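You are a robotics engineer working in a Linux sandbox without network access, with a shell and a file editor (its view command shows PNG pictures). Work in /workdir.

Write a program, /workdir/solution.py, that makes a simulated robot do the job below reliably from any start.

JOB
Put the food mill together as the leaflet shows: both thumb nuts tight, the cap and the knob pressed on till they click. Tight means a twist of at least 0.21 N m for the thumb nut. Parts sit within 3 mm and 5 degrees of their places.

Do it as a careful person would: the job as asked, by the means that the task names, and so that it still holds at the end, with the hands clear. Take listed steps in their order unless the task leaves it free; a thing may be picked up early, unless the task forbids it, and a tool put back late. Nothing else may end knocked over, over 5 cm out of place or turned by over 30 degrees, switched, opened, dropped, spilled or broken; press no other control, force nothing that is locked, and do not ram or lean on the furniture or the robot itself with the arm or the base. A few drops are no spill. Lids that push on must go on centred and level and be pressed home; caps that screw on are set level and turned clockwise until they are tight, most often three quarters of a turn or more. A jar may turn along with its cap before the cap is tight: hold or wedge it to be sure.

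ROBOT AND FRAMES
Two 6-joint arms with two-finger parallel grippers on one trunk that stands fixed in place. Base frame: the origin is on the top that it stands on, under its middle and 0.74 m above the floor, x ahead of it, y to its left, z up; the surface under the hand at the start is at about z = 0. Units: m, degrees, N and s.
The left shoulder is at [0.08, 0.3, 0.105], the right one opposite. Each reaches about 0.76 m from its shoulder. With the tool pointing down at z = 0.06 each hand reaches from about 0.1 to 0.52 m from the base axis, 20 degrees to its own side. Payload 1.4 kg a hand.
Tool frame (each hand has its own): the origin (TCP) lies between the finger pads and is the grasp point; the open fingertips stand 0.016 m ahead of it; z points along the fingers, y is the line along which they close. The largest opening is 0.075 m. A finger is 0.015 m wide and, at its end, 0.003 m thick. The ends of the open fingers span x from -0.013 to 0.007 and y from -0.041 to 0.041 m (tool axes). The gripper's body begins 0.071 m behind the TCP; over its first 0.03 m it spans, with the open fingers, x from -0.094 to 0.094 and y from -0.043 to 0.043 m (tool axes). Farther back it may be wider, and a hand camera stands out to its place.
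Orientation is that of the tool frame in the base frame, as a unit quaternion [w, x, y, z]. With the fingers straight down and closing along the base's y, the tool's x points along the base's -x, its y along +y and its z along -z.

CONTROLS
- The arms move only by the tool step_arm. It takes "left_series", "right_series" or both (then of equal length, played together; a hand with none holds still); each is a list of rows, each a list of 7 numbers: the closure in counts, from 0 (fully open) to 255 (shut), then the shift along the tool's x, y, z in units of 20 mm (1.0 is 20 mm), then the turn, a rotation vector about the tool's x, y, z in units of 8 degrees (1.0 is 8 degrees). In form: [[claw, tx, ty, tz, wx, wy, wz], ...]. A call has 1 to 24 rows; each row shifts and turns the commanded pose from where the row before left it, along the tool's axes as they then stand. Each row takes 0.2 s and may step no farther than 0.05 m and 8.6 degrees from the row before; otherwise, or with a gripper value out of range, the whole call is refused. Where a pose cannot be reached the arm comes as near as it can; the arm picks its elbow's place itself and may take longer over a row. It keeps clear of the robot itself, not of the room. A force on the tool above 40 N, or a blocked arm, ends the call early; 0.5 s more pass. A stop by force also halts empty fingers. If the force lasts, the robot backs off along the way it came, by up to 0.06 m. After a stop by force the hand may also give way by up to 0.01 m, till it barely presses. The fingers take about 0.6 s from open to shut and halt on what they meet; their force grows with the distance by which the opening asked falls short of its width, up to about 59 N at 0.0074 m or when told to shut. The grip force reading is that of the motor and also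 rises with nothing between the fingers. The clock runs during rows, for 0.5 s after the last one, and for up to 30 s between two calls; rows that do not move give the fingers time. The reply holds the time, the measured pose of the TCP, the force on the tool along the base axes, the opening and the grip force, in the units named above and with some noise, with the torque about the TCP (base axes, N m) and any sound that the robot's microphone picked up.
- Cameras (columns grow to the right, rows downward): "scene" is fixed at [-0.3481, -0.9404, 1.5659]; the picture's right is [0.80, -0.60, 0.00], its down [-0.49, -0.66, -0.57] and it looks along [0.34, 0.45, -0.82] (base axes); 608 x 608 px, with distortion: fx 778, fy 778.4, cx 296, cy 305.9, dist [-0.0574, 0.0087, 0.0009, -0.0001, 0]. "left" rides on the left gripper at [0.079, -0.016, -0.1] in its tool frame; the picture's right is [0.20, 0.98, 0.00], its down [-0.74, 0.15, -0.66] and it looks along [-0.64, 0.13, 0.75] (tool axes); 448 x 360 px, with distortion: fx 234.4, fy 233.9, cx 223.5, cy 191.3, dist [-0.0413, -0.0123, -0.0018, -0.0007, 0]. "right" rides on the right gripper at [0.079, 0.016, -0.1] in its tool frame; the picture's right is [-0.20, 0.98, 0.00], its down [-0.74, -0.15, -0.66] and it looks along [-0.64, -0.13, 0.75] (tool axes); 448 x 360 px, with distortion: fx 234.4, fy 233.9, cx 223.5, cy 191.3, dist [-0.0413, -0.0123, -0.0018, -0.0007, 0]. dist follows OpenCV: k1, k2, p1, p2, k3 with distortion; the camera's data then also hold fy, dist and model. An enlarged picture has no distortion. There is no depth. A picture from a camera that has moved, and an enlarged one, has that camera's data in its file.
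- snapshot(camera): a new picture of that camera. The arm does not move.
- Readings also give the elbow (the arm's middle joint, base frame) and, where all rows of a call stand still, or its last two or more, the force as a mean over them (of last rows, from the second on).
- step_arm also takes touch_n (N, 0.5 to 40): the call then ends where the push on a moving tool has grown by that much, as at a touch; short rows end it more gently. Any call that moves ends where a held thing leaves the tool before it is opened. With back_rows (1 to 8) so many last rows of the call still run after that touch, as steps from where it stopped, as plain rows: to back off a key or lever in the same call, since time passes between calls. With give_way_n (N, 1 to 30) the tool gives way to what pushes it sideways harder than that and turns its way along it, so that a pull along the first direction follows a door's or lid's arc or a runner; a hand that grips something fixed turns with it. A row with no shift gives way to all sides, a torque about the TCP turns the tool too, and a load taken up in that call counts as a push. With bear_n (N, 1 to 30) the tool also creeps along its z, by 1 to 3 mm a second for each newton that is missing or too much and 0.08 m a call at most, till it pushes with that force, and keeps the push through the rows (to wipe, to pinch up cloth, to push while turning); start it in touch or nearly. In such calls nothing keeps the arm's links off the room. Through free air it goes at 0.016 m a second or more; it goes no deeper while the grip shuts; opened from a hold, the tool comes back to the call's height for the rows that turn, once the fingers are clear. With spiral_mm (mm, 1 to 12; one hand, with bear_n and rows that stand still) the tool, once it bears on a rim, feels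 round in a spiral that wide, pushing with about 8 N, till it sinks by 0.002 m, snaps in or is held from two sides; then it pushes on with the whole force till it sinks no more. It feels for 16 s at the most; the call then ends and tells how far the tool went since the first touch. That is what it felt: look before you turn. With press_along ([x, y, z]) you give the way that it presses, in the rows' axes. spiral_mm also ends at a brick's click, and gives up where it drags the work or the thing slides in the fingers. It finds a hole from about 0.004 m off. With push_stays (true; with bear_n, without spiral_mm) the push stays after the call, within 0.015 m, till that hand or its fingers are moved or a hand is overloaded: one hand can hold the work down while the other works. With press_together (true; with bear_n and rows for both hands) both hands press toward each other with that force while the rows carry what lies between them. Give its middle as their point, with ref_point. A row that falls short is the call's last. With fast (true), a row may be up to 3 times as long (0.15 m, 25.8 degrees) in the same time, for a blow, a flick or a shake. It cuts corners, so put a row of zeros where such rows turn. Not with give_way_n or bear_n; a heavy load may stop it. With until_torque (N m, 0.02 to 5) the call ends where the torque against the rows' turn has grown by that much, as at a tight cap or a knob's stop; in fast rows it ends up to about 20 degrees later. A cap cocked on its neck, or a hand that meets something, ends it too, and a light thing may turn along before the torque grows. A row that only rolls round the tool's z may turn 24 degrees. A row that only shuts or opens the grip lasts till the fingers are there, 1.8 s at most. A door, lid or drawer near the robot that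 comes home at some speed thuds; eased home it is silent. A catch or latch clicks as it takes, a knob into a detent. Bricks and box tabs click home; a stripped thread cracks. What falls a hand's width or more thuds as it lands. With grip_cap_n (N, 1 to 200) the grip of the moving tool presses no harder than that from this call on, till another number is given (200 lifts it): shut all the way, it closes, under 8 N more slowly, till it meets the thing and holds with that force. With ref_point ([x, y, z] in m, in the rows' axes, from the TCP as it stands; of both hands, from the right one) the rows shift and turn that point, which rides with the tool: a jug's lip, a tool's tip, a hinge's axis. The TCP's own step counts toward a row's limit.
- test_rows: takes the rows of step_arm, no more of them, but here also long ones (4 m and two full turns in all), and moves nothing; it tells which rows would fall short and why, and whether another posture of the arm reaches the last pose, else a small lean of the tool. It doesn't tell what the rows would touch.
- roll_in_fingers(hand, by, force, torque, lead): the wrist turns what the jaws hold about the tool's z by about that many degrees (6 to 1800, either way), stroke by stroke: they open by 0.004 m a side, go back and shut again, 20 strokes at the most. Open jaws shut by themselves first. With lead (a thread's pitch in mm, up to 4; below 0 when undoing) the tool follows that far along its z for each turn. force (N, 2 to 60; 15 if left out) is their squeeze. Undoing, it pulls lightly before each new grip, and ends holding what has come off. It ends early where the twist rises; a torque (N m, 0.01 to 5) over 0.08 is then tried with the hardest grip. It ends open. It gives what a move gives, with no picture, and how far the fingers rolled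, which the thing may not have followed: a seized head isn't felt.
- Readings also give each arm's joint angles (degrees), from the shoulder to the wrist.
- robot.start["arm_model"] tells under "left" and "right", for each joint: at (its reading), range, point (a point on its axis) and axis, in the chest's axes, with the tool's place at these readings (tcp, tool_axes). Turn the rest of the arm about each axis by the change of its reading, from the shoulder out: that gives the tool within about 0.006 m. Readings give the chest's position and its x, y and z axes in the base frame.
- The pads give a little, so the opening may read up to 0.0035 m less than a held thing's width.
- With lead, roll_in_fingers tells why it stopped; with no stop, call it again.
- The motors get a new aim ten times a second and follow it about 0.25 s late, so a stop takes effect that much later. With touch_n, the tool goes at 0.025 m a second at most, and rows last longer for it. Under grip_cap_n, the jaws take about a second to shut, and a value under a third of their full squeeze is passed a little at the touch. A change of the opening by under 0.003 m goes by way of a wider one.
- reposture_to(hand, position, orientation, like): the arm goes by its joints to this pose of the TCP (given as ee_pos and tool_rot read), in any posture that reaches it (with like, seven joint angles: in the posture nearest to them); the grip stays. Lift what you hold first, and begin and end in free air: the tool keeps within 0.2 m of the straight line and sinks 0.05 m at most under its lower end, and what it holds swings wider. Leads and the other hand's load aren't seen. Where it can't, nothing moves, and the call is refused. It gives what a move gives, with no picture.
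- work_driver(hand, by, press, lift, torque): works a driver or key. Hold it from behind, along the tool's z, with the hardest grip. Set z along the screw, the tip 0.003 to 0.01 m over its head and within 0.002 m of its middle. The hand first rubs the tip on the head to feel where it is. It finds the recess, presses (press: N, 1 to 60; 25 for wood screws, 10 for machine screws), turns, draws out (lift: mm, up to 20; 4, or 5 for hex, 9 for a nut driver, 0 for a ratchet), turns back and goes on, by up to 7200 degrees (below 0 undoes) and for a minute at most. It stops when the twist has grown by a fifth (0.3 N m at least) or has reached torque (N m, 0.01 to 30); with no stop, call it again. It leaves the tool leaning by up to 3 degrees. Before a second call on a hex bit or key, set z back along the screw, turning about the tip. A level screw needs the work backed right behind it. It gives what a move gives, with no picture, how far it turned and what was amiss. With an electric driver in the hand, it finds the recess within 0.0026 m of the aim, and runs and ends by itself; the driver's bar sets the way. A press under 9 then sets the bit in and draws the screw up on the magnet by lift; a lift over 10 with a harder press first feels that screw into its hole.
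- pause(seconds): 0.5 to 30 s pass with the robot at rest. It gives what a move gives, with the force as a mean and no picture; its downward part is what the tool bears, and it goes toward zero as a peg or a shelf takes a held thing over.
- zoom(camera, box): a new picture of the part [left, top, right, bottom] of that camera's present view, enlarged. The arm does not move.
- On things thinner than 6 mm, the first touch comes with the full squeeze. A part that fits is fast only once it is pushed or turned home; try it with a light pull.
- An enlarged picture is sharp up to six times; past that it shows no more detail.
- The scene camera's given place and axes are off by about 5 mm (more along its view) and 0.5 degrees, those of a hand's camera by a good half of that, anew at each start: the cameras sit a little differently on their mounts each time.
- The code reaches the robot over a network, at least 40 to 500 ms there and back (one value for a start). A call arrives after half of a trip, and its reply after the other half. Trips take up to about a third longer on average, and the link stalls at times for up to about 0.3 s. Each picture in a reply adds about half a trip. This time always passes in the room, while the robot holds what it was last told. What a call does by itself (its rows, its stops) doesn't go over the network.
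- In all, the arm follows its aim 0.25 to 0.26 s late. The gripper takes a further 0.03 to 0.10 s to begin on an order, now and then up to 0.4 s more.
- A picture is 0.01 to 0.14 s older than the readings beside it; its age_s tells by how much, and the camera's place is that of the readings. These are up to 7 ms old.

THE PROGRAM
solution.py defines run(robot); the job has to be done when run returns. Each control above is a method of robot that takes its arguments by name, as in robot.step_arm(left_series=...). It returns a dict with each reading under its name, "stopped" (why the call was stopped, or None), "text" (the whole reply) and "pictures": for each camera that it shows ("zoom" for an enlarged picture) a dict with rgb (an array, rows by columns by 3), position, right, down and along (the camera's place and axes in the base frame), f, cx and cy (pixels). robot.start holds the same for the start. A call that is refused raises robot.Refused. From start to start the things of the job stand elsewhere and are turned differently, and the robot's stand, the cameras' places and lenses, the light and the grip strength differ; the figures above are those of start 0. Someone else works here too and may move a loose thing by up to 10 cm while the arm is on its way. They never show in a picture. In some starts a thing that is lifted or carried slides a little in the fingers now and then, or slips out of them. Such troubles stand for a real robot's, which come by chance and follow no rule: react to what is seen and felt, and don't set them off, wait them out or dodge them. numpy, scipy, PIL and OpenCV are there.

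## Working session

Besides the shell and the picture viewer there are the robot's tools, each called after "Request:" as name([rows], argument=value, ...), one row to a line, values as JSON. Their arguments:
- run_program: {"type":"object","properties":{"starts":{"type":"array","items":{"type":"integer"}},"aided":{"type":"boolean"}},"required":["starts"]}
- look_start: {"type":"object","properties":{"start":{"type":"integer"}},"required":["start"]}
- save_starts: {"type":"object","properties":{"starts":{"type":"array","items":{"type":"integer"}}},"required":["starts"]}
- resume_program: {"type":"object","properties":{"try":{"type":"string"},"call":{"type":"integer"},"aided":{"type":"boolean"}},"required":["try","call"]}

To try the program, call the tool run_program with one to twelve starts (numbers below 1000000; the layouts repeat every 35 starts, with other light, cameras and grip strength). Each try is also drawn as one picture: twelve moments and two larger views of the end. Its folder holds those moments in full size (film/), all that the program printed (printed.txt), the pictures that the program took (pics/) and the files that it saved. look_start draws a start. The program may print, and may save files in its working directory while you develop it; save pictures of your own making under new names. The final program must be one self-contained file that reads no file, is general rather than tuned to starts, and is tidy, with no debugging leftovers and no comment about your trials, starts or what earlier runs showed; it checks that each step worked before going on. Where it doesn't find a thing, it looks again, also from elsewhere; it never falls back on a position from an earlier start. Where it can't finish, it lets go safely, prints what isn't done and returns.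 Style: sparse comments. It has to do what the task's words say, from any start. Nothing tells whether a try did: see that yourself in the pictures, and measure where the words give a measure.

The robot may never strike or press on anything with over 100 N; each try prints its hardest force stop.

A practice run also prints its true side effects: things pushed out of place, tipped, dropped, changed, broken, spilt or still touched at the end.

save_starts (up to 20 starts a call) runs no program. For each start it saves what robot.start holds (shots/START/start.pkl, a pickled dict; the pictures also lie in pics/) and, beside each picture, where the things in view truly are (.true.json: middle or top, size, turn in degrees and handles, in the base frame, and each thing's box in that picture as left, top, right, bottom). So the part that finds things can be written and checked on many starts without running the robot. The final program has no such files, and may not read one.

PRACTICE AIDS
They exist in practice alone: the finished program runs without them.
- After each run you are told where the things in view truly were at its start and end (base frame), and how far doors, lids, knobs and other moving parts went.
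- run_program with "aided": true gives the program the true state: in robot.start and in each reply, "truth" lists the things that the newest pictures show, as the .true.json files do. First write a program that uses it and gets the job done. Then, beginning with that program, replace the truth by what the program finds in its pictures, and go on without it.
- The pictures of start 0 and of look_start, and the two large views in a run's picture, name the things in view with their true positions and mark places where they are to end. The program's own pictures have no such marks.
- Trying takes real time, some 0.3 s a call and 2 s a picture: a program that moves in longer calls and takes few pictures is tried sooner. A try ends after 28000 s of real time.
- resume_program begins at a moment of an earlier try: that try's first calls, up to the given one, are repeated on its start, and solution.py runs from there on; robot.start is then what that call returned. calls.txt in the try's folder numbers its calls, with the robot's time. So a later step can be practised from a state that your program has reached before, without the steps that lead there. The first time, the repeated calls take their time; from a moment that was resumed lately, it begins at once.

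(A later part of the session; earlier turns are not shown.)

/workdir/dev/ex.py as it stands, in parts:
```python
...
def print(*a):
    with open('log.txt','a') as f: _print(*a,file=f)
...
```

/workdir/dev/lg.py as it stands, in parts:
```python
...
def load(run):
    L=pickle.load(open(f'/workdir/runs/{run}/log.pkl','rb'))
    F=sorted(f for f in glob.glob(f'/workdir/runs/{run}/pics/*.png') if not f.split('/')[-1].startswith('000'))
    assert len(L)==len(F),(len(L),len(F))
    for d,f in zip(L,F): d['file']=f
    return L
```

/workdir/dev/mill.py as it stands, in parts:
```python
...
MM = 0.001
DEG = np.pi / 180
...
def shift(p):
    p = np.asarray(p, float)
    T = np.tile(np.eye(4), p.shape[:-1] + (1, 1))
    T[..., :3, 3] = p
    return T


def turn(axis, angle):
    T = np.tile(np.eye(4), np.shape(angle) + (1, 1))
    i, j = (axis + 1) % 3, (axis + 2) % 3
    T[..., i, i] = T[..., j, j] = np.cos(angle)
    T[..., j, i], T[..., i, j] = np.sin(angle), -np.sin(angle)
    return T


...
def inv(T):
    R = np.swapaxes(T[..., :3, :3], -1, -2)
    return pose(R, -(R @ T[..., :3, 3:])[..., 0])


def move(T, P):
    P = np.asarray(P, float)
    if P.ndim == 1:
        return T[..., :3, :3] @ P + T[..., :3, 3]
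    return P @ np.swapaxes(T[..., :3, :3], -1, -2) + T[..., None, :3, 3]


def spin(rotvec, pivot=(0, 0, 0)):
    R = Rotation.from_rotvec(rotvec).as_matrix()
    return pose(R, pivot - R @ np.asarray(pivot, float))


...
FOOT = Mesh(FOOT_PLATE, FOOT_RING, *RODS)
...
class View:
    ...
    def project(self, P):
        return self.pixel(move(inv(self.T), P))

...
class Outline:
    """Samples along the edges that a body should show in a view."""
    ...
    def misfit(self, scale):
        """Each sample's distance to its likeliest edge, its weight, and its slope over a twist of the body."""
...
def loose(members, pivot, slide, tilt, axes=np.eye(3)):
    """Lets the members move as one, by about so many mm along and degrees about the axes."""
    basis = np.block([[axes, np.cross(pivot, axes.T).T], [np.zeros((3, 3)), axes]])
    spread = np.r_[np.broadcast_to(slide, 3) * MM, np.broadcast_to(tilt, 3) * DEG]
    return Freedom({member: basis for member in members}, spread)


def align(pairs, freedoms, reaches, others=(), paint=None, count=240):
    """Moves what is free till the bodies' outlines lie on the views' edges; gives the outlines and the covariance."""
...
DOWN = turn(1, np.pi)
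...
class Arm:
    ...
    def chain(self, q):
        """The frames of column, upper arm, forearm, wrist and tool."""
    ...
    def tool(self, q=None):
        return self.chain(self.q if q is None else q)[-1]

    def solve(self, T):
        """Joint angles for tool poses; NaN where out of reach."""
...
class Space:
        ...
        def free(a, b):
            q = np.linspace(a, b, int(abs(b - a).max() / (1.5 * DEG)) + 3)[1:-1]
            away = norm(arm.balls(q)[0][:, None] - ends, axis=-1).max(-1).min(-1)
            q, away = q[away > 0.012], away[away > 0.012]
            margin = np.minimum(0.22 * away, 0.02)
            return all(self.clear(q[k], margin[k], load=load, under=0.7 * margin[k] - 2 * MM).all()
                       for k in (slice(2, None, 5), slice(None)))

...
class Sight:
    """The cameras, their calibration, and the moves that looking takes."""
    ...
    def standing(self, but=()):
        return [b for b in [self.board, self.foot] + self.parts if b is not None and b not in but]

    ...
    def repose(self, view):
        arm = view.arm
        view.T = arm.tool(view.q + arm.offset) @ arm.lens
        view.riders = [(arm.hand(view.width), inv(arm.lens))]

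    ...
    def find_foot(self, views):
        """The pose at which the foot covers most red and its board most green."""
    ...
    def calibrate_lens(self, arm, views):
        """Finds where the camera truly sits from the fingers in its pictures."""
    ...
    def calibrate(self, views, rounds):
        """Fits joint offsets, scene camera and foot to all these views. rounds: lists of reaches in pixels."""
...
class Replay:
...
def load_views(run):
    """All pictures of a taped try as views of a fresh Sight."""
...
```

View /tmp/o.png

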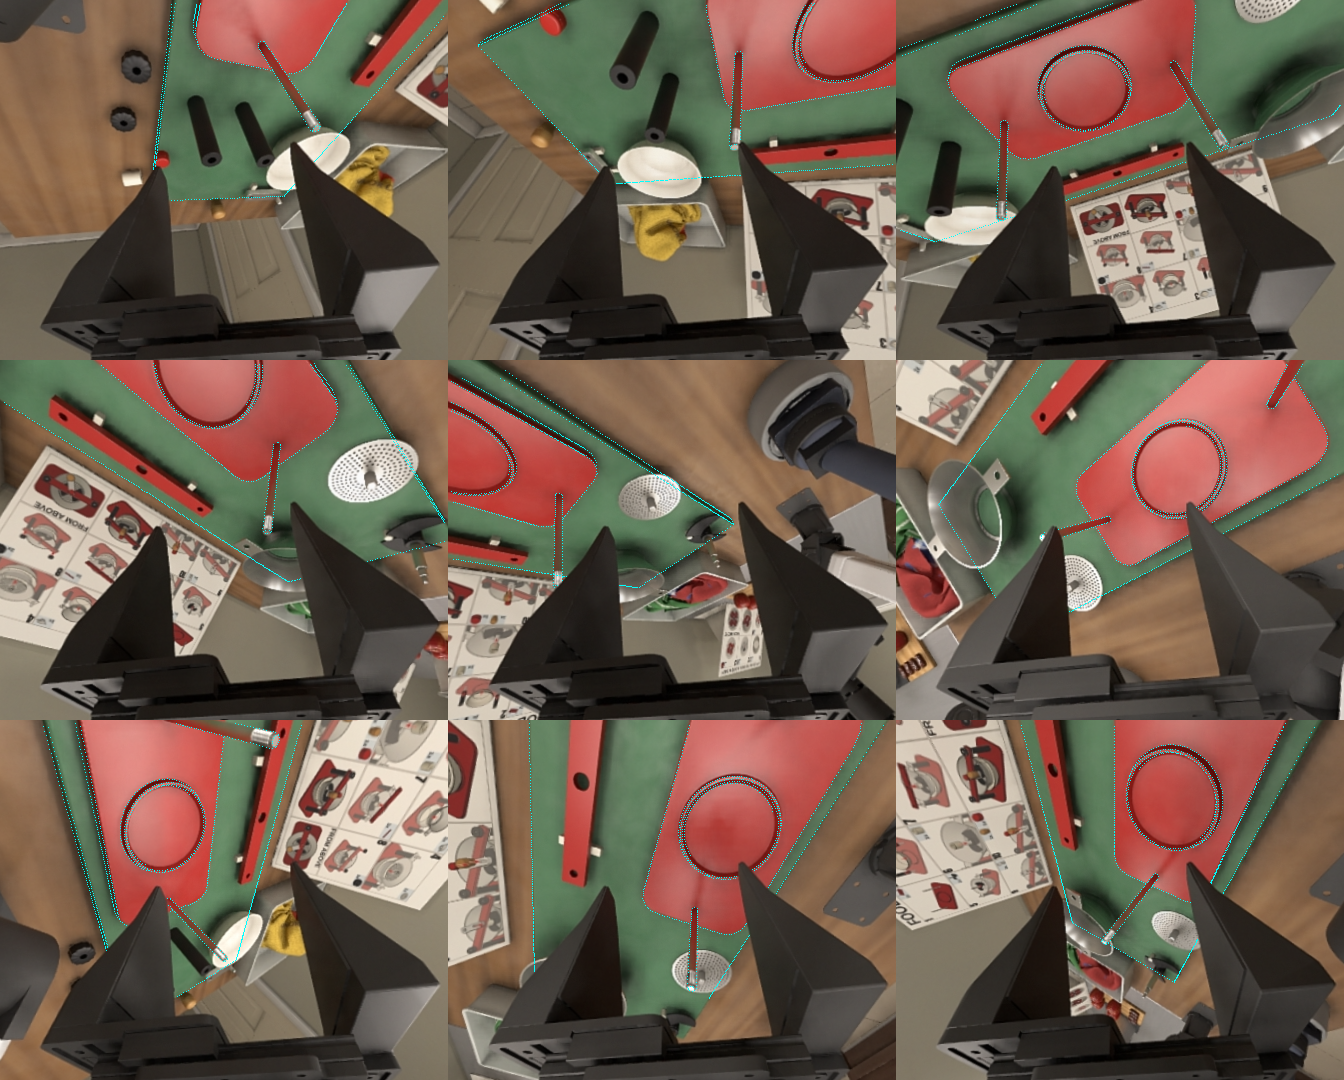

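```bash
cd /workdir && cat > /tmp/d.py <<'E'
import sys; sys.path.insert(0,'/workdir/dev')
from mill import *
from scipy.optimize import least_squares
out=pickle.load(open('/tmp/free.pkl','rb')); S=Sight(Replay('009_start7'))
for s in (7,15,18):
  rec=out[s]
  for a in S.arms:
    r=[x for x in rec if x[0]==a.name and x[4]>0.45]
    print(s,a.name)
    for _,q,T,C,ag,L,Lg in r:
        qt=a.solve(T@inv(L)); 
        print(np.round(q/DEG),np.round((qt-q)/DEG,2),'pitch',np.round((qt-q)[1:4].sum()/DEG,2),round(ag,2),np.round(np.sqrt(np.diag(C)[:3])/MM,1))
E
python3 /tmp/d.py
```

```text
7 left
[-40. -25. 104.  81.   8. -14.] [-0.85 -1.32 -0.73  0.39 -0.17 -1.24] pitch -1.66 0.83 [0.6 0.4 1. ]
[-68. -38. 112.  80.  -8.  14.] [-4.04 -0.68  0.4  -0.78 -1.59 -4.19] pitch -1.07 0.72 [0.7 0.4 1.3]
[-91.  24.  52.  67. -19. -25.] [-2.42 -1.59  4.73 -3.86 -2.29 -1.07] pitch -0.72 0.77 [0.8 0.7 1. ]
[-66. -10. 108.  38.  12. 112.] [-1.69 -1.52  1.33 -1.69 -1.27 -1.24] pitch -1.88 0.88 [0.4 0.3 0.7]
[-51.  13.  87.  35.  25. -89.] [-0.64 -1.72  2.11 -2.05  0.24 -0.56] pitch -1.66 0.86 [0.4 0.3 0.4]
[-43.  16.  61.  79.  34.  87.] [-1.03 -2.27  3.   -3.08 -0.58 -1.54] pitch -2.35 0.86 [0.5 0.3 0.8]
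7 right
[-49. -38. 111.  81.  -8.  15.] [6.21 1.19 1.14 1.85 3.97 5.26] pitch 4.18 0.84 [0.3 0.3 0.5]
[-20. -26. 104.  80.   8. -14.] [ 2.9   2.92 -0.76  2.9   2.51  2.44] pitch 5.06 0.85 [0.3 0.3 0.4]
[ 10. -38. 112.  81.  -8.  14.] [1.39 2.75 0.26 1.12 3.27 0.79] pitch 4.13 0.73 [0.3 0.4 0.4]
[ 40. -26. 104.  80.   8. -14.] [-2.08  3.41 -1.43  2.57  1.89 -2.51] pitch 4.55 0.81 [0.3 0.3 0.5]
[ 68. -38. 112.  79.  -7.  14.] [-6.62  2.69 -0.29  3.5   0.41 -6.78] pitch 5.89 0.79 [0.3 0.5 0.8]
[ 74. -48. 127.  83.  29. -81.] [ -8.71   0.55   1.12  -1.92   0.49 -10.46] pitch -0.26 0.88 [0.4 0.4 0.3]
[ 42. -58. 124.  77.  22. 106.] [-7.89  0.26  2.67 -2.12 -1.92 -8.17] pitch 0.81 0.81 [0.3 0.3 0.4]
[ 30. -15. 107.  79.   8. -88.] [-0.91  4.16 -2.58  3.03  2.29 -1.88] pitch 4.61 0.88 [0.4 0.4 0.2]
[ 12. -58. 126.  74.  -8. -92.] [ 4.25  2.17  1.43 -0.1   4.91  2.73] pitch 3.51 0.88 [0.3 0.3 0.5]
[ 46. -35. 110.  79.   5.  42.] [-3.28  2.4   0.19  1.59  1.38 -4.08] pitch 4.18 0.7 [0.3 0.4 0.4]
15 left
[-40. -26. 105.  80.   8. -14.] [ 0.7  -0.98  0.89  0.45  1.1  -4.83] pitch 0.36 0.72 [0.6 0.4 0.9]
[-68. -38. 112.  80.  -8.  14.] [-0.43  0.41 -0.78  1.31  0.6  -5.11] pitch 0.94 0.73 [0.8 0.4 1.4]
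[-94.  17.  60.  63. -19. -27.] [ 0.9   0.33 -0.89  1.99  2.35 -4.27] pitch 1.43 0.84 [0.7 0.8 1.1]
[-108.  -39.  128.   40.  -32.  -80.] [ 0.18 -0.39  0.54  1.22  1.14 -3.92] pitch 1.37 0.89 [0.6 1.4 0.8]
[-69. -17. 116.  34.  13. 110.] [-0.56 -1.16  1.45  0.4   0.27 -4.49] pitch 0.69 0.85 [0.3 0.4 0.8]
[-38.  -1.  68.  79.  30.  98.] [-0.45 -1.51  1.69 -0.21  0.32 -4.82] pitch -0.03 0.84 [0.7 0.5 1.2]
[-55.   6.  95.  31.  24. -91.] [ 0.88 -1.11  1.75  0.38  1.35 -3.65] pitch 1.02 0.9 [0.4 0.3 0.4]
15 right
[-51. -38. 113.  80.  -9.  13.] [ 1.03  0.66  0.4   0.35 -0.12  0.72] pitch 1.41 0.82 [0.3 0.3 0.5]
[-20. -26. 104.  80.   8. -14.] [-0.02  1.06 -0.59  1.13 -0.63 -0.37] pitch 1.59 0.87 [0.3 0.3 0.4]
[ 10. -38. 112.  80.  -8.  14.] [-0.3   0.46  0.12  0.58  0.26 -0.81] pitch 1.16 0.69 [0.3 0.4 0.4]
[ 40. -26. 104.  80.   8. -14.] [-0.68  0.31  0.53  0.36  0.24 -1.18] pitch 1.2 0.82 [0.3 0.3 0.5]
[ 68. -38. 112.  79.  -8.  14.] [-3.35  2.01 -1.84  2.81 -1.12 -3.2 ] pitch 2.98 0.78 [0.3 0.6 0.8]
[ 58. -47. 128.  80.  30. -65.] [-1.69 -0.44  0.53  0.06  0.18 -2.5 ] pitch 0.15 0.95 [0.3 0.3 0.4]
[ 35. -14. 106.  83.  10. -70.] [ 0.14  1.11 -0.86  1.32  0.75 -0.52] pitch 1.57 0.91 [0.3 0.4 0.2]
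[ 12. -52. 118.  75.   1.  89.] [-2.07  0.29 -0.2   0.64 -1.47 -2.5 ] pitch 0.73 0.85 [0.4 0.4 0.5]
[ 10. -22. 101.  83.  -5.  67.] [-0.6   1.2  -1.19  1.4  -0.26 -1.34] pitch 1.41 0.92 [0.4 0.3 0.4]
[ -9. -24. 114.  82. -25.  10.] [ 0.77  0.94 -0.92  0.97  0.43  0.41] pitch 0.99 0.75 [0.3 0.3 0.5]
18 left
[-41. -26. 104.  80.   7. -14.] [-0.45  1.01 -0.42  0.97 -4.07 -0.12] pitch 1.56 0.85 [0.4 0.4 0.4]
[-69. -38. 112.  80.  -8.  13.] [ 0.73  0.62  0.52  0.1  -3.7   1.08] pitch 1.25 0.81 [0.5 0.6 1. ]
[-95.   7.  86.  80. -29.  66.] [-0.18  1.47 -1.64  2.06 -4.55 -0.07] pitch 1.89 0.9 [0.5 0.3 0.4]
[-106.  -52.  134.   51.  -31.  -82.] [ 3.8  -0.79  0.82 -0.26 -0.08  3.55] pitch -0.23 0.82 [0.4 0.5 0.9]
[-40.   2.  68.  83.  25. -65.] [-1.02  0.79 -0.79  1.55 -3.94 -0.42] pitch 1.55 0.92 [0.6 0.4 0.4]
[-41. -59. 134.  51.  29. -86.] [ 0.14  0.21  0.74  0.28 -3.04  0.19] pitch 1.23 0.89 [0.4 0.4 0.9]
[-116.  -44.  134.   82.  -31.  103.] [ 6.92 -0.72 -1.57 -1.06 -1.67  8.04] pitch -3.35 0.84 [1.4 0.7 0.4]
18 right
[ 10. -38. 112.  80.  -8.  14.] [-0.01 -0.18 -0.12  0.11  0.03 -1.61] pitch -0.19 0.87 [0.3 0.3 0.4]
[ 40. -26. 104.  80.   8. -14.] [ 0.48  0.22 -0.66  0.73  0.35 -0.8 ] pitch 0.28 0.83 [0.3 0.3 0.7]
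[ 69. -38. 112.  80.  -8.  14.] [ 0.4  -0.13  0.29 -0.1   0.78 -1.19] pitch 0.06 0.82 [0.4 0.5 0.9]
[120. -46. 122.  77.  34. -88.] [-3.38 -0.26 -1.27 -0.23 -2.42 -4.19] pitch -1.76 0.87 [1.5 0.6 0.7]
[67.  9. 81. 81.  9. 75.] [ 0.08  0.39 -0.5   0.52  0.1  -1.43] pitch 0.41 0.8 [0.3 0.3 0.5]
[ 64. -59. 126.  63.  11.  96.] [ 0.15 -1.26  0.33  0.33 -0.21 -2.03] pitch -0.6 0.85 [0.3 0.8 0.9]
[ 82.  -6.  98.  81.   9. -93.] [ 0.63  0.55 -0.32  0.26  0.63 -0.61] pitch 0.49 0.88 [0.5 0.7 0.2]
[ 33. -53. 128.  62. -23. -89.] [ 1.88 -0.82 -0.06 -0.14  1.75 -0.38] pitch -1.01 0.89 [0.2 0.2 0.4]
```

```bash
cd /workdir && cat > /tmp/e.py <<'E'
import sys; sys.path.insert(0,'/workdir/dev')
import mill; from mill import *
for s in (7,8,13,15,18,19):
    R=Replay(f'009_start{s}')
    for c in ('left','right'):
        p=R.start['pictures'][c]; print(s,c,{k:v for k,v in p.items() if k not in('rgb','right','down','along','position')})
    print(R.start['arm_model']['right']['point'][:2], R.start['arm_model']['left']['point'][:2])
E
python3 /tmp/e.py
```

```text
7 left {'f': 234.4, 'cx': 223.5, 'cy': 191.3, 'fy': 233.9, 'dist': array([-0.041, -0.012, -0.002, -0.001,  0.   ]), 'model': 'radial', 'age_s': 0.084}
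7 right {'f': 234.4, 'cx': 223.5, 'cy': 191.3, 'fy': 233.9, 'dist': array([-0.041, -0.012, -0.002, -0.001,  0.   ]), 'model': 'radial', 'age_s': 0.094}
[[0.06, -0.3, -0.0409], [0.0639, -0.3196, 0.0]] [[0.06, 0.3, -0.0409], [0.08, 0.2998, 0.0]]
8 left {'f': 234.4, 'cx': 223.5, 'cy': 191.3, 'fy': 233.9, 'dist': array([-0.041, -0.012, -0.002, -0.001,  0.   ]), 'model': 'radial', 'age_s': 0.051}
8 right {'f': 234.4, 'cx': 223.5, 'cy': 191.3, 'fy': 233.9, 'dist': array([-0.041, -0.012, -0.002, -0.001,  0.   ]), 'model': 'radial', 'age_s': 0.037}
[[0.06, -0.3, -0.0409], [0.0694, -0.3177, 0.0]] [[0.06, 0.3, -0.0409], [0.08, 0.2998, 0.0]]
13 left {'f': 234.4, 'cx': 223.5, 'cy': 191.3, 'fy': 233.9, 'dist': array([-0.041, -0.012, -0.002, -0.001,  0.   ]), 'model': 'radial', 'age_s': 0.08}
13 right {'f': 234.4, 'cx': 223.5, 'cy': 191.3, 'fy': 233.9, 'dist': array([-0.041, -0.012, -0.002, -0.001,  0.   ]), 'model': 'radial', 'age_s': 0.084}
[[0.06, -0.3, -0.0409], [0.08, -0.2998, 0.0]] [[0.06, 0.3, -0.0409], [0.08, 0.2998, 0.0]]
15 left {'f': 234.4, 'cx': 223.5, 'cy': 191.3, 'fy': 233.9, 'dist': array([-0.041, -0.012, -0.002, -0.001,  0.   ]), 'model': 'radial', 'age_s': 0.033}
15 right {'f': 234.4, 'cx': 223.5, 'cy': 191.3, 'fy': 233.9, 'dist': array([-0.041, -0.012, -0.002, -0.001,  0.   ]), 'model': 'radial', 'age_s': 0.05}
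[[0.06, -0.3, -0.0409], [0.08, -0.2998, 0.0]] [[0.06, 0.3, -0.0409], [0.08, 0.2998, 0.0]]
18 left {'f': 234.4, 'cx': 223.5, 'cy': 191.3, 'fy': 233.9, 'dist': array([-0.041, -0.012, -0.002, -0.001,  0.   ]), 'model': 'radial', 'age_s': 0.04}
18 right {'f': 234.4, 'cx': 223.5, 'cy': 191.3, 'fy': 233.9, 'dist': array([-0.041, -0.012, -0.002, -0.001,  0.   ]), 'model': 'radial', 'age_s': 0.033}
[[0.06, -0.3, -0.0409], [0.08, -0.2998, 0.0]] [[0.06, 0.3, -0.0409], [0.08, 0.2998, 0.0]]
19 left {'f': 234.4, 'cx': 223.5, 'cy': 191.3, 'fy': 233.9, 'dist': array([-0.041, -0.012, -0.002, -0.001,  0.   ]), 'model': 'radial', 'age_s': 0.04}
19 right {'f': 234.4, 'cx': 223.5, 'cy': 191.3, 'fy': 233.9, 'dist': array([-0.041, -0.012, -0.002, -0.001,  0.   ]), 'model': 'radial', 'age_s': 0.035}
[[0.06, -0.3, -0.0409], [0.0694, -0.3177, 0.0]] [[0.06, 0.3, -0.0409], [0.08, 0.2998, 0.0]]
```

```bash
cd /workdir && cat > /tmp/c.py <<'E'
import sys; sys.path.insert(0,'/workdir/dev')
import mill; from mill import *
mill.log=lambda *a:None
Y0={7:-.262,8:-.262,13:-.012,15:-.262,18:-.062,19:-.262}
out={}
for s,y0 in Y0.items():
    S,V,R=load_views(f'009_start{s}')
    for a in S.arms: S.calibrate_lens(a,[v for v in V[:12] if v.arm is a])
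    S.find_foot(V[:13]); S.calibrate(V[:13],[(40, 28), (20, 14), (7, 4)])
    for v in V[13:]:
        if v.arm: S.repose(v)
    S.calibrate(V,[(24, 14), (7, 5), (4, 3)])
    true=shift([.257,y0,0])@turn(2,-90*DEG); G=true@inv(S.foot.T)
    rec=[]
    for v in V:
        if not v.arm: continue
        if len(Outline(v,S.foot))<100: continue
        f=loose([v],v.T[:3,3],10,2)
        os_,C=align([(v,S.foot),(v,S.board)],[f],(6,4,3,3),S.standing(),count=400)
        P=[];U=[];N=[];B=[]
        for o in os_:
            g,w,_=o.misfit(1.5); k=(w>0.3)&(abs(g)<2)
            W=move(o.body.T,o.points); u=v.project(W)+g[:,None]*o.across
            P.append(move(G,W)[k]);U.append(((u-v.centre)/v.f)[k]);N.append(o.across[k]);B.append(np.full(k.sum(),o.body is S.board))
        rec.append(dict(arm=v.arm.name,q=v.q,T=G@v.T,P=np.vstack(P),U=np.vstack(U),N=np.vstack(N),B=np.concatenate(B),lens=v.arm.lens,given=v.arm.given_lens))
    out[s]=rec
pickle.dump(out,open('/tmp/free.pkl','wb'))
E
python3 /tmp/c.py; cat > /tmp/d.py <<'E'
import sys; sys.path.insert(0,'/workdir/dev')
from mill import *
from scipy.optimize import least_squares
out=pickle.load(open('/tmp/free.pkl','rb')); S=Sight(Replay('009_start7'))
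for s,rec in out.items():
  for a in S.arms:
    r=[x for x in rec if x['arm']==a.name]
    for mode in ('l','lf','lb','lg','lfg'):
        def res(x):
            e=[]
            for d in r:
                q=d['q']+x[:6]
                if 'g' in mode:
                    fr=a.chain(q); tool=move(fr[4],[-.04,0,-.1]); out_=fr[0][:3,0]
                    q=q+np.r_[0,x[17]*((tool+fr[3][:3,3]+fr[2][:3,3])/3-fr[1][:3,3])@out_/.3,x[18]*((tool+fr[3][:3,3])/2-fr[2][:3,3])@out_/.3,x[19]*(tool-fr[3][:3,3])@out_/.15,x[20]*np.sin(q[4]),0]
                M=shift(x[12:15]*('b' in mode))@a.tool(q)@d['lens']@shift(x[6:9])@spin(x[9:12])
                p=move(inv(M),d['P']); u=p[:,:2]/p[:,2:]
                if 'f' in mode: u=u*(1+x[15]+x[16]*(u*u).sum(1,keepdims=True))
                e.append(((u-d['U'])*d['N']).sum(1)*234)
            return np.r_[np.concatenate(e),x[6:9]/MM/3,x[9:12]/DEG*2,x[12:15]/MM/10,x[15:17]*10,x[17:]/DEG/2,x[:6]/DEG/5]
        f=least_squares(res,np.zeros(21),x_scale=.01); e=f.fun[:-21]
        print(s,a.name[0],len(r),mode.ljust(3),'rms %.2f'%np.sqrt((e**2).mean()),'off',np.round(f.x[:6]/DEG,1),'lens',np.round(f.x[6:9]/MM,1),np.round(f.x[9:12]/DEG,1),np.round(f.x[12:15]/MM,1) if 'b' in mode else '',np.round(f.x[15:17]*100,1) if 'f' in mode else '',np.round(f.x[17:]/DEG,1) if 'g' in mode else '')
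E
python3 /tmp/d.py
```

```text
7 l 6 l   rms 1.10 off [-0.6  0.2  0.4 -1.8  0.4 -1.1] lens [-0.5  4.9 -7. ] [0.1 0.1 0.1]   
7 l 6 lf  rms 1.04 off [-0.6  0.2  0.4 -1.7  0.4 -1.1] lens [-0.6  3.6 -3. ] [-0.1  0.2  0.2]  [-2.1  1.1] 
7 l 6 lb  rms 0.93 off [-0.2  0.7 -0.1 -1.9  0.4 -0.7] lens [ 0.1  1.6 -3.5] [0.1 0.1 0.1] [-6.1  4.6  2.3]  
7 l 6 lg  rms 0.99 off [-0.7 -1.1  2.6 -2.3  0.4 -1. ] lens [-0.2  1.6 -2.9] [0.1 0.1 0.1]   [ 0.4 -2.   1.7 -0.8]
7 l 6 lfg rms 0.93 off [-0.7 -0.6  3.5 -2.4  0.4 -1. ] lens [-0.4  1.4 -0.9] [-0.2  0.1  0.2]  [-2.   1.2] [ 0.2 -3.1  1.9 -0.5]
7 r 10 l   rms 6.08 off [ 0.1  4.4 -6.2  6.5  2.2 -0.5] lens [ 4.2 -7.3  9. ] [ 0.8 -0.6 -0.8]   
7 r 10 lf  rms 5.80 off [ 0.1  3.7 -6.6  7.1  2.2 -0.5] lens [  3.2  -4.3 -18. ] [ 1.5 -0.4 -0.7]  [8.7 7. ] 
7 r 10 lb  rms 1.10 off [ 0.2 -0.5  1.1  3.9  2.3 -0.5] lens [-0.7  3.6 -1.5] [ 0.3 -0.   0. ] [18.7  4.7 -1.3]  
7 r 10 lg  rms 5.85 off [  0.8   6.5 -15.2  14.6   2.8   0. ] lens [  5.3 -29.1  35. ] [ 0.9 -0.8 -0.5]   [-2.1 -0.9 -0.9 -5.6]
7 r 10 lfg rms 5.62 off [  0.7   5.5 -13.6  14.3   2.8   0. ] lens [  3.9 -24.2   8.7] [ 1.6 -0.5 -0.6]  [7.3 6.9] [-0.2 -2.4 -0.3 -5.2]
8 l 7 l   rms 1.49 off [ 0.6  1.1  0.7  0.4  0.7 -1.1] lens [ 0.   5.4 -3.5] [0.  0.4 0.3]   
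8 l 7 lf  rms 1.49 off [ 0.6  1.1  0.7  0.4  0.7 -1.1] lens [-0.   5.4 -3.7] [0.  0.4 0.3]  [-0.2  0.4] 
8 l 7 lb  rms 1.26 off [ 0.   1.   2.6 -1.4  0.7 -1.4] lens [-1.1  0.6 -1.3] [-0.1  0.4  0.4] [ 4.7  6.2 13.5]  
8 l 7 lg  rms 1.19 off [ 0.7 -0.2 -1.6  0.9  0.7 -0.9] lens [-0.9  1.   2.7] [0.1 0.6 0.5]   [ 1.1  2.4  0.5 -0.3]
8 l 7 lfg rms 1.15 off [ 0.7 -0.8 -1.8  0.9  0.7 -0.8] lens [-0.8  1.8 -2.8] [0.5 0.6 0.5]  [ 2.5 -0.1] [ 1.4  2.4  1.4 -0.6]
8 r 10 l   rms 2.88 off [-0.8  1.2 -2.3  3.  -0.4  1.5] lens [ 0.5 -0.1  4.3] [0.6 0.1 0. ]   
8 r 10 lf  rms 2.78 off [-0.9  1.1 -2.3  3.  -0.4  1.4] lens [ 0.3  1.2 -5.2] [0.8 0.1 0.1]  [2.7 2.2] 
8 r 10 lb  rms 1.02 off [-0.3 -0.4  1.1  1.5 -0.5  1.7] lens [-0.   2.4 -1.2] [0.1 0.1 0.1] [ 9.  -1.1  1.7]  
8 r 10 lg  rms 2.77 off [-0.6  1.9 -6.7  7.1 -0.3  1.7] lens [  0.1 -13.1  18.2] [0.5 0.1 0.1]   [ 0.1 -0.6  0.4 -3.2]
8 r 10 lfg rms 2.68 off [-0.8  1.6 -5.9  6.4 -0.3  1.7] lens [  0.  -10.2   7.2] [ 0.8  0.2 -0. ]  [2.6 2.4] [ 1.  -0.8  1.3 -2.9]
13 l 8 l   rms 1.47 off [-0.   0.9  0.6 -2.1  1.   2.8] lens [-0.6 -3.  -1.3] [-0.6 -0.3 -0.2]   
13 l 8 lf  rms 1.47 off [-0.   0.9  0.6 -2.1  1.   2.8] lens [-0.5 -2.6 -2.7] [-0.5 -0.3 -0.2]  [0.4 0.3] 
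13 l 8 lb  rms 1.31 off [ 0.5  1.4 -0.6 -1.4  1.   3.1] lens [-0.3 -3.4 -0.7] [-0.5 -0.3 -0.2] [-4.5 -0.5 -2.7]  
13 l 8 lg  rms 1.36 off [-0.1  0.3  3.1 -1.7  0.9  2.9] lens [-0.8 -6.   2.2] [-0.5 -0.1 -0.4]   [ 0.6 -3.7  2.1 -0.9]
13 l 8 lfg rms 1.36 off [-0.1  0.2  3.1 -1.7  0.9  2.9] lens [-0.8 -5.9  1.5] [-0.5 -0.1 -0.4]  [0.2 0.2] [ 0.6 -3.7  2.1 -0.9]
13 r 8 l   rms 2.01 off [-2.   2.2 -2.9  3.7 -1.4 -3.5] lens [ 3.1 -3.4  6.9] [ 0.7 -0.2 -0.5]   
13 r 8 lf  rms 1.92 off [-1.9  2.4 -2.9  3.7 -1.3 -3.4] lens [ 3.  -3.6 10.3] [ 0.5 -0.2 -0.4]  [-2.8  2.2] 
13 r 8 lb  rms 1.01 off [-0.4  0.7  1.3  1.  -1.1 -2.6] lens [ 1.7  2.5 -0.3] [ 0.6  0.  -0.2] [10.4 -0.4  3.9]  
13 r 8 lg  rms 1.72 off [ -1.7   3.4 -15.    6.   -1.   -3.5] lens [-0.7 -9.8 12.9] [0.5 0.2 0.3]   [-3.4 12.5 -0.8 -1.4]
13 r 8 lfg rms 1.66 off [ -1.6   3.5 -14.6   6.1  -1.   -3.6] lens [-0.8 -9.8 13.3] [0.5 0.3 0.3]  [-1.4  2.1] [-3.1 11.7 -0.7 -1.4]
15 l 7 l   rms 1.16 off [ 0.5  0.8  0.5  0.   1.5 -4.6] lens [ 0.   6.8 -4.2] [ 0.   0.1 -0. ]   
15 l 7 lf  rms 1.15 off [ 0.5  0.9  0.4  0.1  1.5 -4.6] lens [-0.   5.5 -1.1] [-0.1  0.1 -0. ]  [-0.9 -0.1] 
15 l 7 lb  rms 0.86 off [ 0.4  1.1 -0.6  0.5  1.5 -4.6] lens [-0.5  4.4 -1.1] [0.  0.1 0. ] [-0.2  6.1 -2.7]  
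15 l 7 lg  rms 0.95 off [ 0.6 -0.8  3.7 -0.7  1.5 -4.5] lens [-1.1  4.3 -1. ] [-0.   0.2  0.1]   [ 0.9 -2.4  1.1 -0.5]
15 l 7 lfg rms 0.95 off [ 0.6 -0.8  3.7 -0.7  1.5 -4.5] lens [-1.1  4.4 -1. ] [-0.   0.2  0.2]  [-0.2  0.3] [ 0.9 -2.4  1.1 -0.4]
15 r 10 l   rms 2.58 off [ 0.   1.7 -2.4  2.4  0.5 -0.3] lens [ 0.9 -0.9  0.9] [0.4 0.1 0. ]   
15 r 10 lf  rms 2.50 off [-0.   1.7 -2.4  2.4  0.5 -0.4] lens [ 1.  -0.4 -7.3] [ 0.5  0.1 -0. ]  [2.4 1.5] 
15 r 10 lb  rms 0.92 off [ 0.2 -0.6  0.8  1.1  0.4 -0.3] lens [ 0.1  3.6 -3. ] [0.3 0.1 0.1] [ 8.2 -0.  -0.5]  
15 r 10 lg  rms 2.48 off [  0.2   1.5 -12.6   4.7   0.7  -0.2] lens [ 0.8 -8.7 13.7] [0.9 0.2 0.1]   [-0.1  8.7  2.4 -2.6]
15 r 10 lfg rms 2.35 off [  0.1   1.2 -11.8   5.4   0.7  -0.1] lens [ 0.7 -9.3  6.1] [1.2 0.2 0.1]  [2.9 2.5] [ 0.9  6.6  2.7 -3.2]
18 l 7 l   rms 1.41 off [-0.1  1.4 -1.8  2.2 -3.8 -0.6] lens [-0.7 -2.   1.5] [0.5 0.2 0.2]   
18 l 7 lf  rms 1.34 off [-0.1  1.5 -1.9  2.2 -3.9 -0.6] lens [-0.7 -3.1  9.6] [0.3 0.2 0.2]  [-3.1  0.5] 
18 l 7 lb  rms 0.86 off [-1.   0.9 -1.2  2.1 -3.7 -0.9] lens [ 0.7  1.5 -2.4] [ 0.5  0.1 -0. ] [ 8.3 -0.3 -1.6]  
18 l 7 lg  rms 1.23 off [-0.5  0.9 -7.6  3.6 -4.1 -0.9] lens [ 0.5 -3.6  7.7] [ 0.8 -0.   0.2]   [ 0.1  5.7  0.1 -0.7]
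18 l 7 lfg rms 1.18 off [-0.6  1.2 -7.5  3.5 -4.2 -1. ] lens [ 0.5 -3.8 13.6] [ 0.6 -0.   0.2]  [-2.8  0.6] [ 0.1  5.7 -0.3 -0.5]
18 r 8 l   rms 0.85 off [-0.3  0.1 -0.2  0.1 -0.2 -1.6] lens [ 0.7  1.9 -1.4] [ 0.2 -0.2 -0.2]   
18 r 8 lf  rms 0.82 off [-0.3  0.1 -0.2  0.1 -0.3 -1.6] lens [0.6 1.5 0.5] [ 0.1 -0.1 -0.2]  [-1.   0.3] 
18 r 8 lb  rms 0.83 off [-0.2  0.1 -0.1  0.1 -0.2 -1.5] lens [ 0.9  1.7 -1.1] [ 0.2 -0.2 -0.2] [ 0.1 -0.7  0.9]  
18 r 8 lg  rms 0.76 off [-0.2 -0.   0.1  0.3 -0.1 -1.5] lens [ 0.5  2.  -0.8] [ 0.3 -0.1 -0.1]   [ 0.7 -0.5  0.1 -0.2]
18 r 8 lfg rms 0.73 off [-0.2  0.1  0.2  0.4 -0.1 -1.5] lens [0.3 1.3 1.2] [ 0.2 -0.1 -0.1]  [-1.   0.5] [ 0.7 -0.8  0.1 -0.3]
19 l 7 l   rms 1.00 off [-0.2  0.4 -0.3  0.2 -1.4  5.3] lens [0.1 0.4 2.9] [0.1 0.  0.1]   
19 l 7 lf  rms 0.95 off [-0.2  0.5 -0.5  0.4 -1.4  5.3] lens [-0.2 -1.7  7.2] [-0.1  0.   0.1]  [-1.7  0.7] 
19 l 7 lb  rms 0.92 off [ 0.4  1.  -0.2 -0.1 -1.3  5.7] lens [ 0.6 -2.   4.1] [-0.1 -0.   0. ] [-5.3  1.   3.9]  
19 l 7 lg  rms 0.89 off [-0.3  0.3 -3.7  1.9 -1.5  5.3] lens [-0.  -4.2  7.3] [0.  0.  0.1]   [ 0.1  2.2 -0.  -0.9]
19 l 7 lfg rms 0.86 off [-0.3  0.5 -3.6  2.  -1.5  5.2] lens [-0.3 -5.   9.7] [-0.2  0.1  0.1]  [-1.3  0.7] [ 0.1  2.1 -0.2 -0.8]
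19 r 10 l   rms 2.61 off [-1.4  0.3 -0.7  1.1 -1.9  0.4] lens [-0.8  0.6 -1.9] [0.5 0.2 0.2]   
19 r 10 lf  rms 2.52 off [-1.5  0.3 -0.7  1.1 -1.9  0.4] lens [ -1.3   2.4 -10.4] [0.8 0.2 0.3]  [1.9 2.8] 
19 r 10 lb  rms 1.00 off [-0.  -0.8  2.2 -0.3 -1.6  1.6] lens [ 0.1  5.5 -5.9] [0.4 0.  0. ] [ 7.1 -4.9  2.4]  
19 r 10 lg  rms 2.54 off [ -1.3   1.  -12.1   2.5  -1.7   1.1] lens [-2.9 -4.2  4.3] [ 0.7  0.7 -0.1]   [-3.2 11.6  1.3 -1.5]
19 r 10 lfg rms 2.45 off [ -1.4   0.8 -11.4   1.9  -1.8   1. ] lens [-3.2 -0.8 -5.1] [ 1.   0.7 -0. ]  [1.5 3.1] [-2.3 11.4  1.6 -1. ]
```

```bash
cd /workdir
cat > /tmp/d.py <<'E'
import sys; sys.path.insert(0,'/workdir/dev')
from mill import *
from scipy.optimize import least_squares
out=pickle.load(open('/tmp/free.pkl','rb')); S=Sight(Replay('009_start7')); X=[]
for s,rec in out.items():
  for a in S.arms:
    r=[x for x in rec if x['arm']==a.name]
    def res(x):
        e=[]
        for d in r:
            M=shift(x[12:15])@a.tool(d['q']+x[:6])@d['lens']@shift(x[6:9])@spin(x[9:12])
            p=move(inv(M),d['P']); u=p[:,:2]/p[:,2:]
            e.append(((u-d['U'])*d['N']).sum(1)*234/6)
        return np.r_[np.concatenate(e),x[6:9]/MM/.5,x[9:12]/DEG*3,x[12:15]/MM/30,x[:6]/DEG/3]
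    f=least_squares(res,np.zeros(15),x_scale=.01); X.append((a,f.x))
for x in (.25,.3,.35,.4):
  for y in (.0,.1,.2,.3):
    for z in (.06,):
        E=[]
        for a,p in X:
            q=a.solve(shift([x,y*a.side,z])@DOWN); E.append((a.tool(q+p[:6])[:3,3]+p[12:]-a.tool(q)[:3,3])/MM)
        print(x,y,z,np.mean(E,0),np.std(E,0))
print(np.array([p[:6] for a,p in X]).std(0)/DEG, np.array([p[9:12] for a,p in X]).mean(0)/DEG)
E
python3 /tmp/d.py
```

```text
0.25 0.0 0.06 [ 1.589 -2.197 -0.932] [4.055 7.612 3.167]
0.25 0.1 0.06 [ 0.685 -1.455 -0.158] [3.469 6.933 2.616]
0.25 0.2 0.06 [-0.224 -0.075  0.451] [2.85  5.382 2.335]
0.25 0.3 0.06 [-0.749  1.946  0.704] [2.47  3.252 2.399]
0.3 0.0 0.06 [ 1.331 -1.855 -1.134] [3.431 7.139 3.476]
0.3 0.1 0.06 [ 0.461 -1.077 -0.43 ] [2.986 6.42  2.952]
0.3 0.2 0.06 [-0.326  0.205  0.097] [2.654 4.97  2.68 ]
0.3 0.3 0.06 [-0.76   1.903  0.303] [2.478 3.186 2.708]
0.35 0.0 0.06 [ 1.2   -1.533 -1.376] [2.879 6.655 3.832]
0.35 0.1 0.06 [ 0.358 -0.764 -0.746] [2.562 5.966 3.337]
0.35 0.2 0.06 [-0.338  0.407 -0.287] [2.428 4.659 3.076]
0.35 0.3 0.06 [-0.714  1.861 -0.114] [2.38  3.161 3.081]
0.4 0.0 0.06 [ 1.258 -1.218 -1.615] [2.378 6.118 4.235]
0.4 0.1 0.06 [ 0.366 -0.503 -1.087] [2.133 5.567 3.758]
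0.4 0.2 0.06 [-0.271  0.556 -0.69 ] [2.137 4.428 3.508]
0.4 0.3 0.06 [-0.612  1.818 -0.542] [2.187 3.178 3.499]
[0.416 0.625 0.878 1.745 1.595 2.522] [ 0.059  0.059 -0.005]
```

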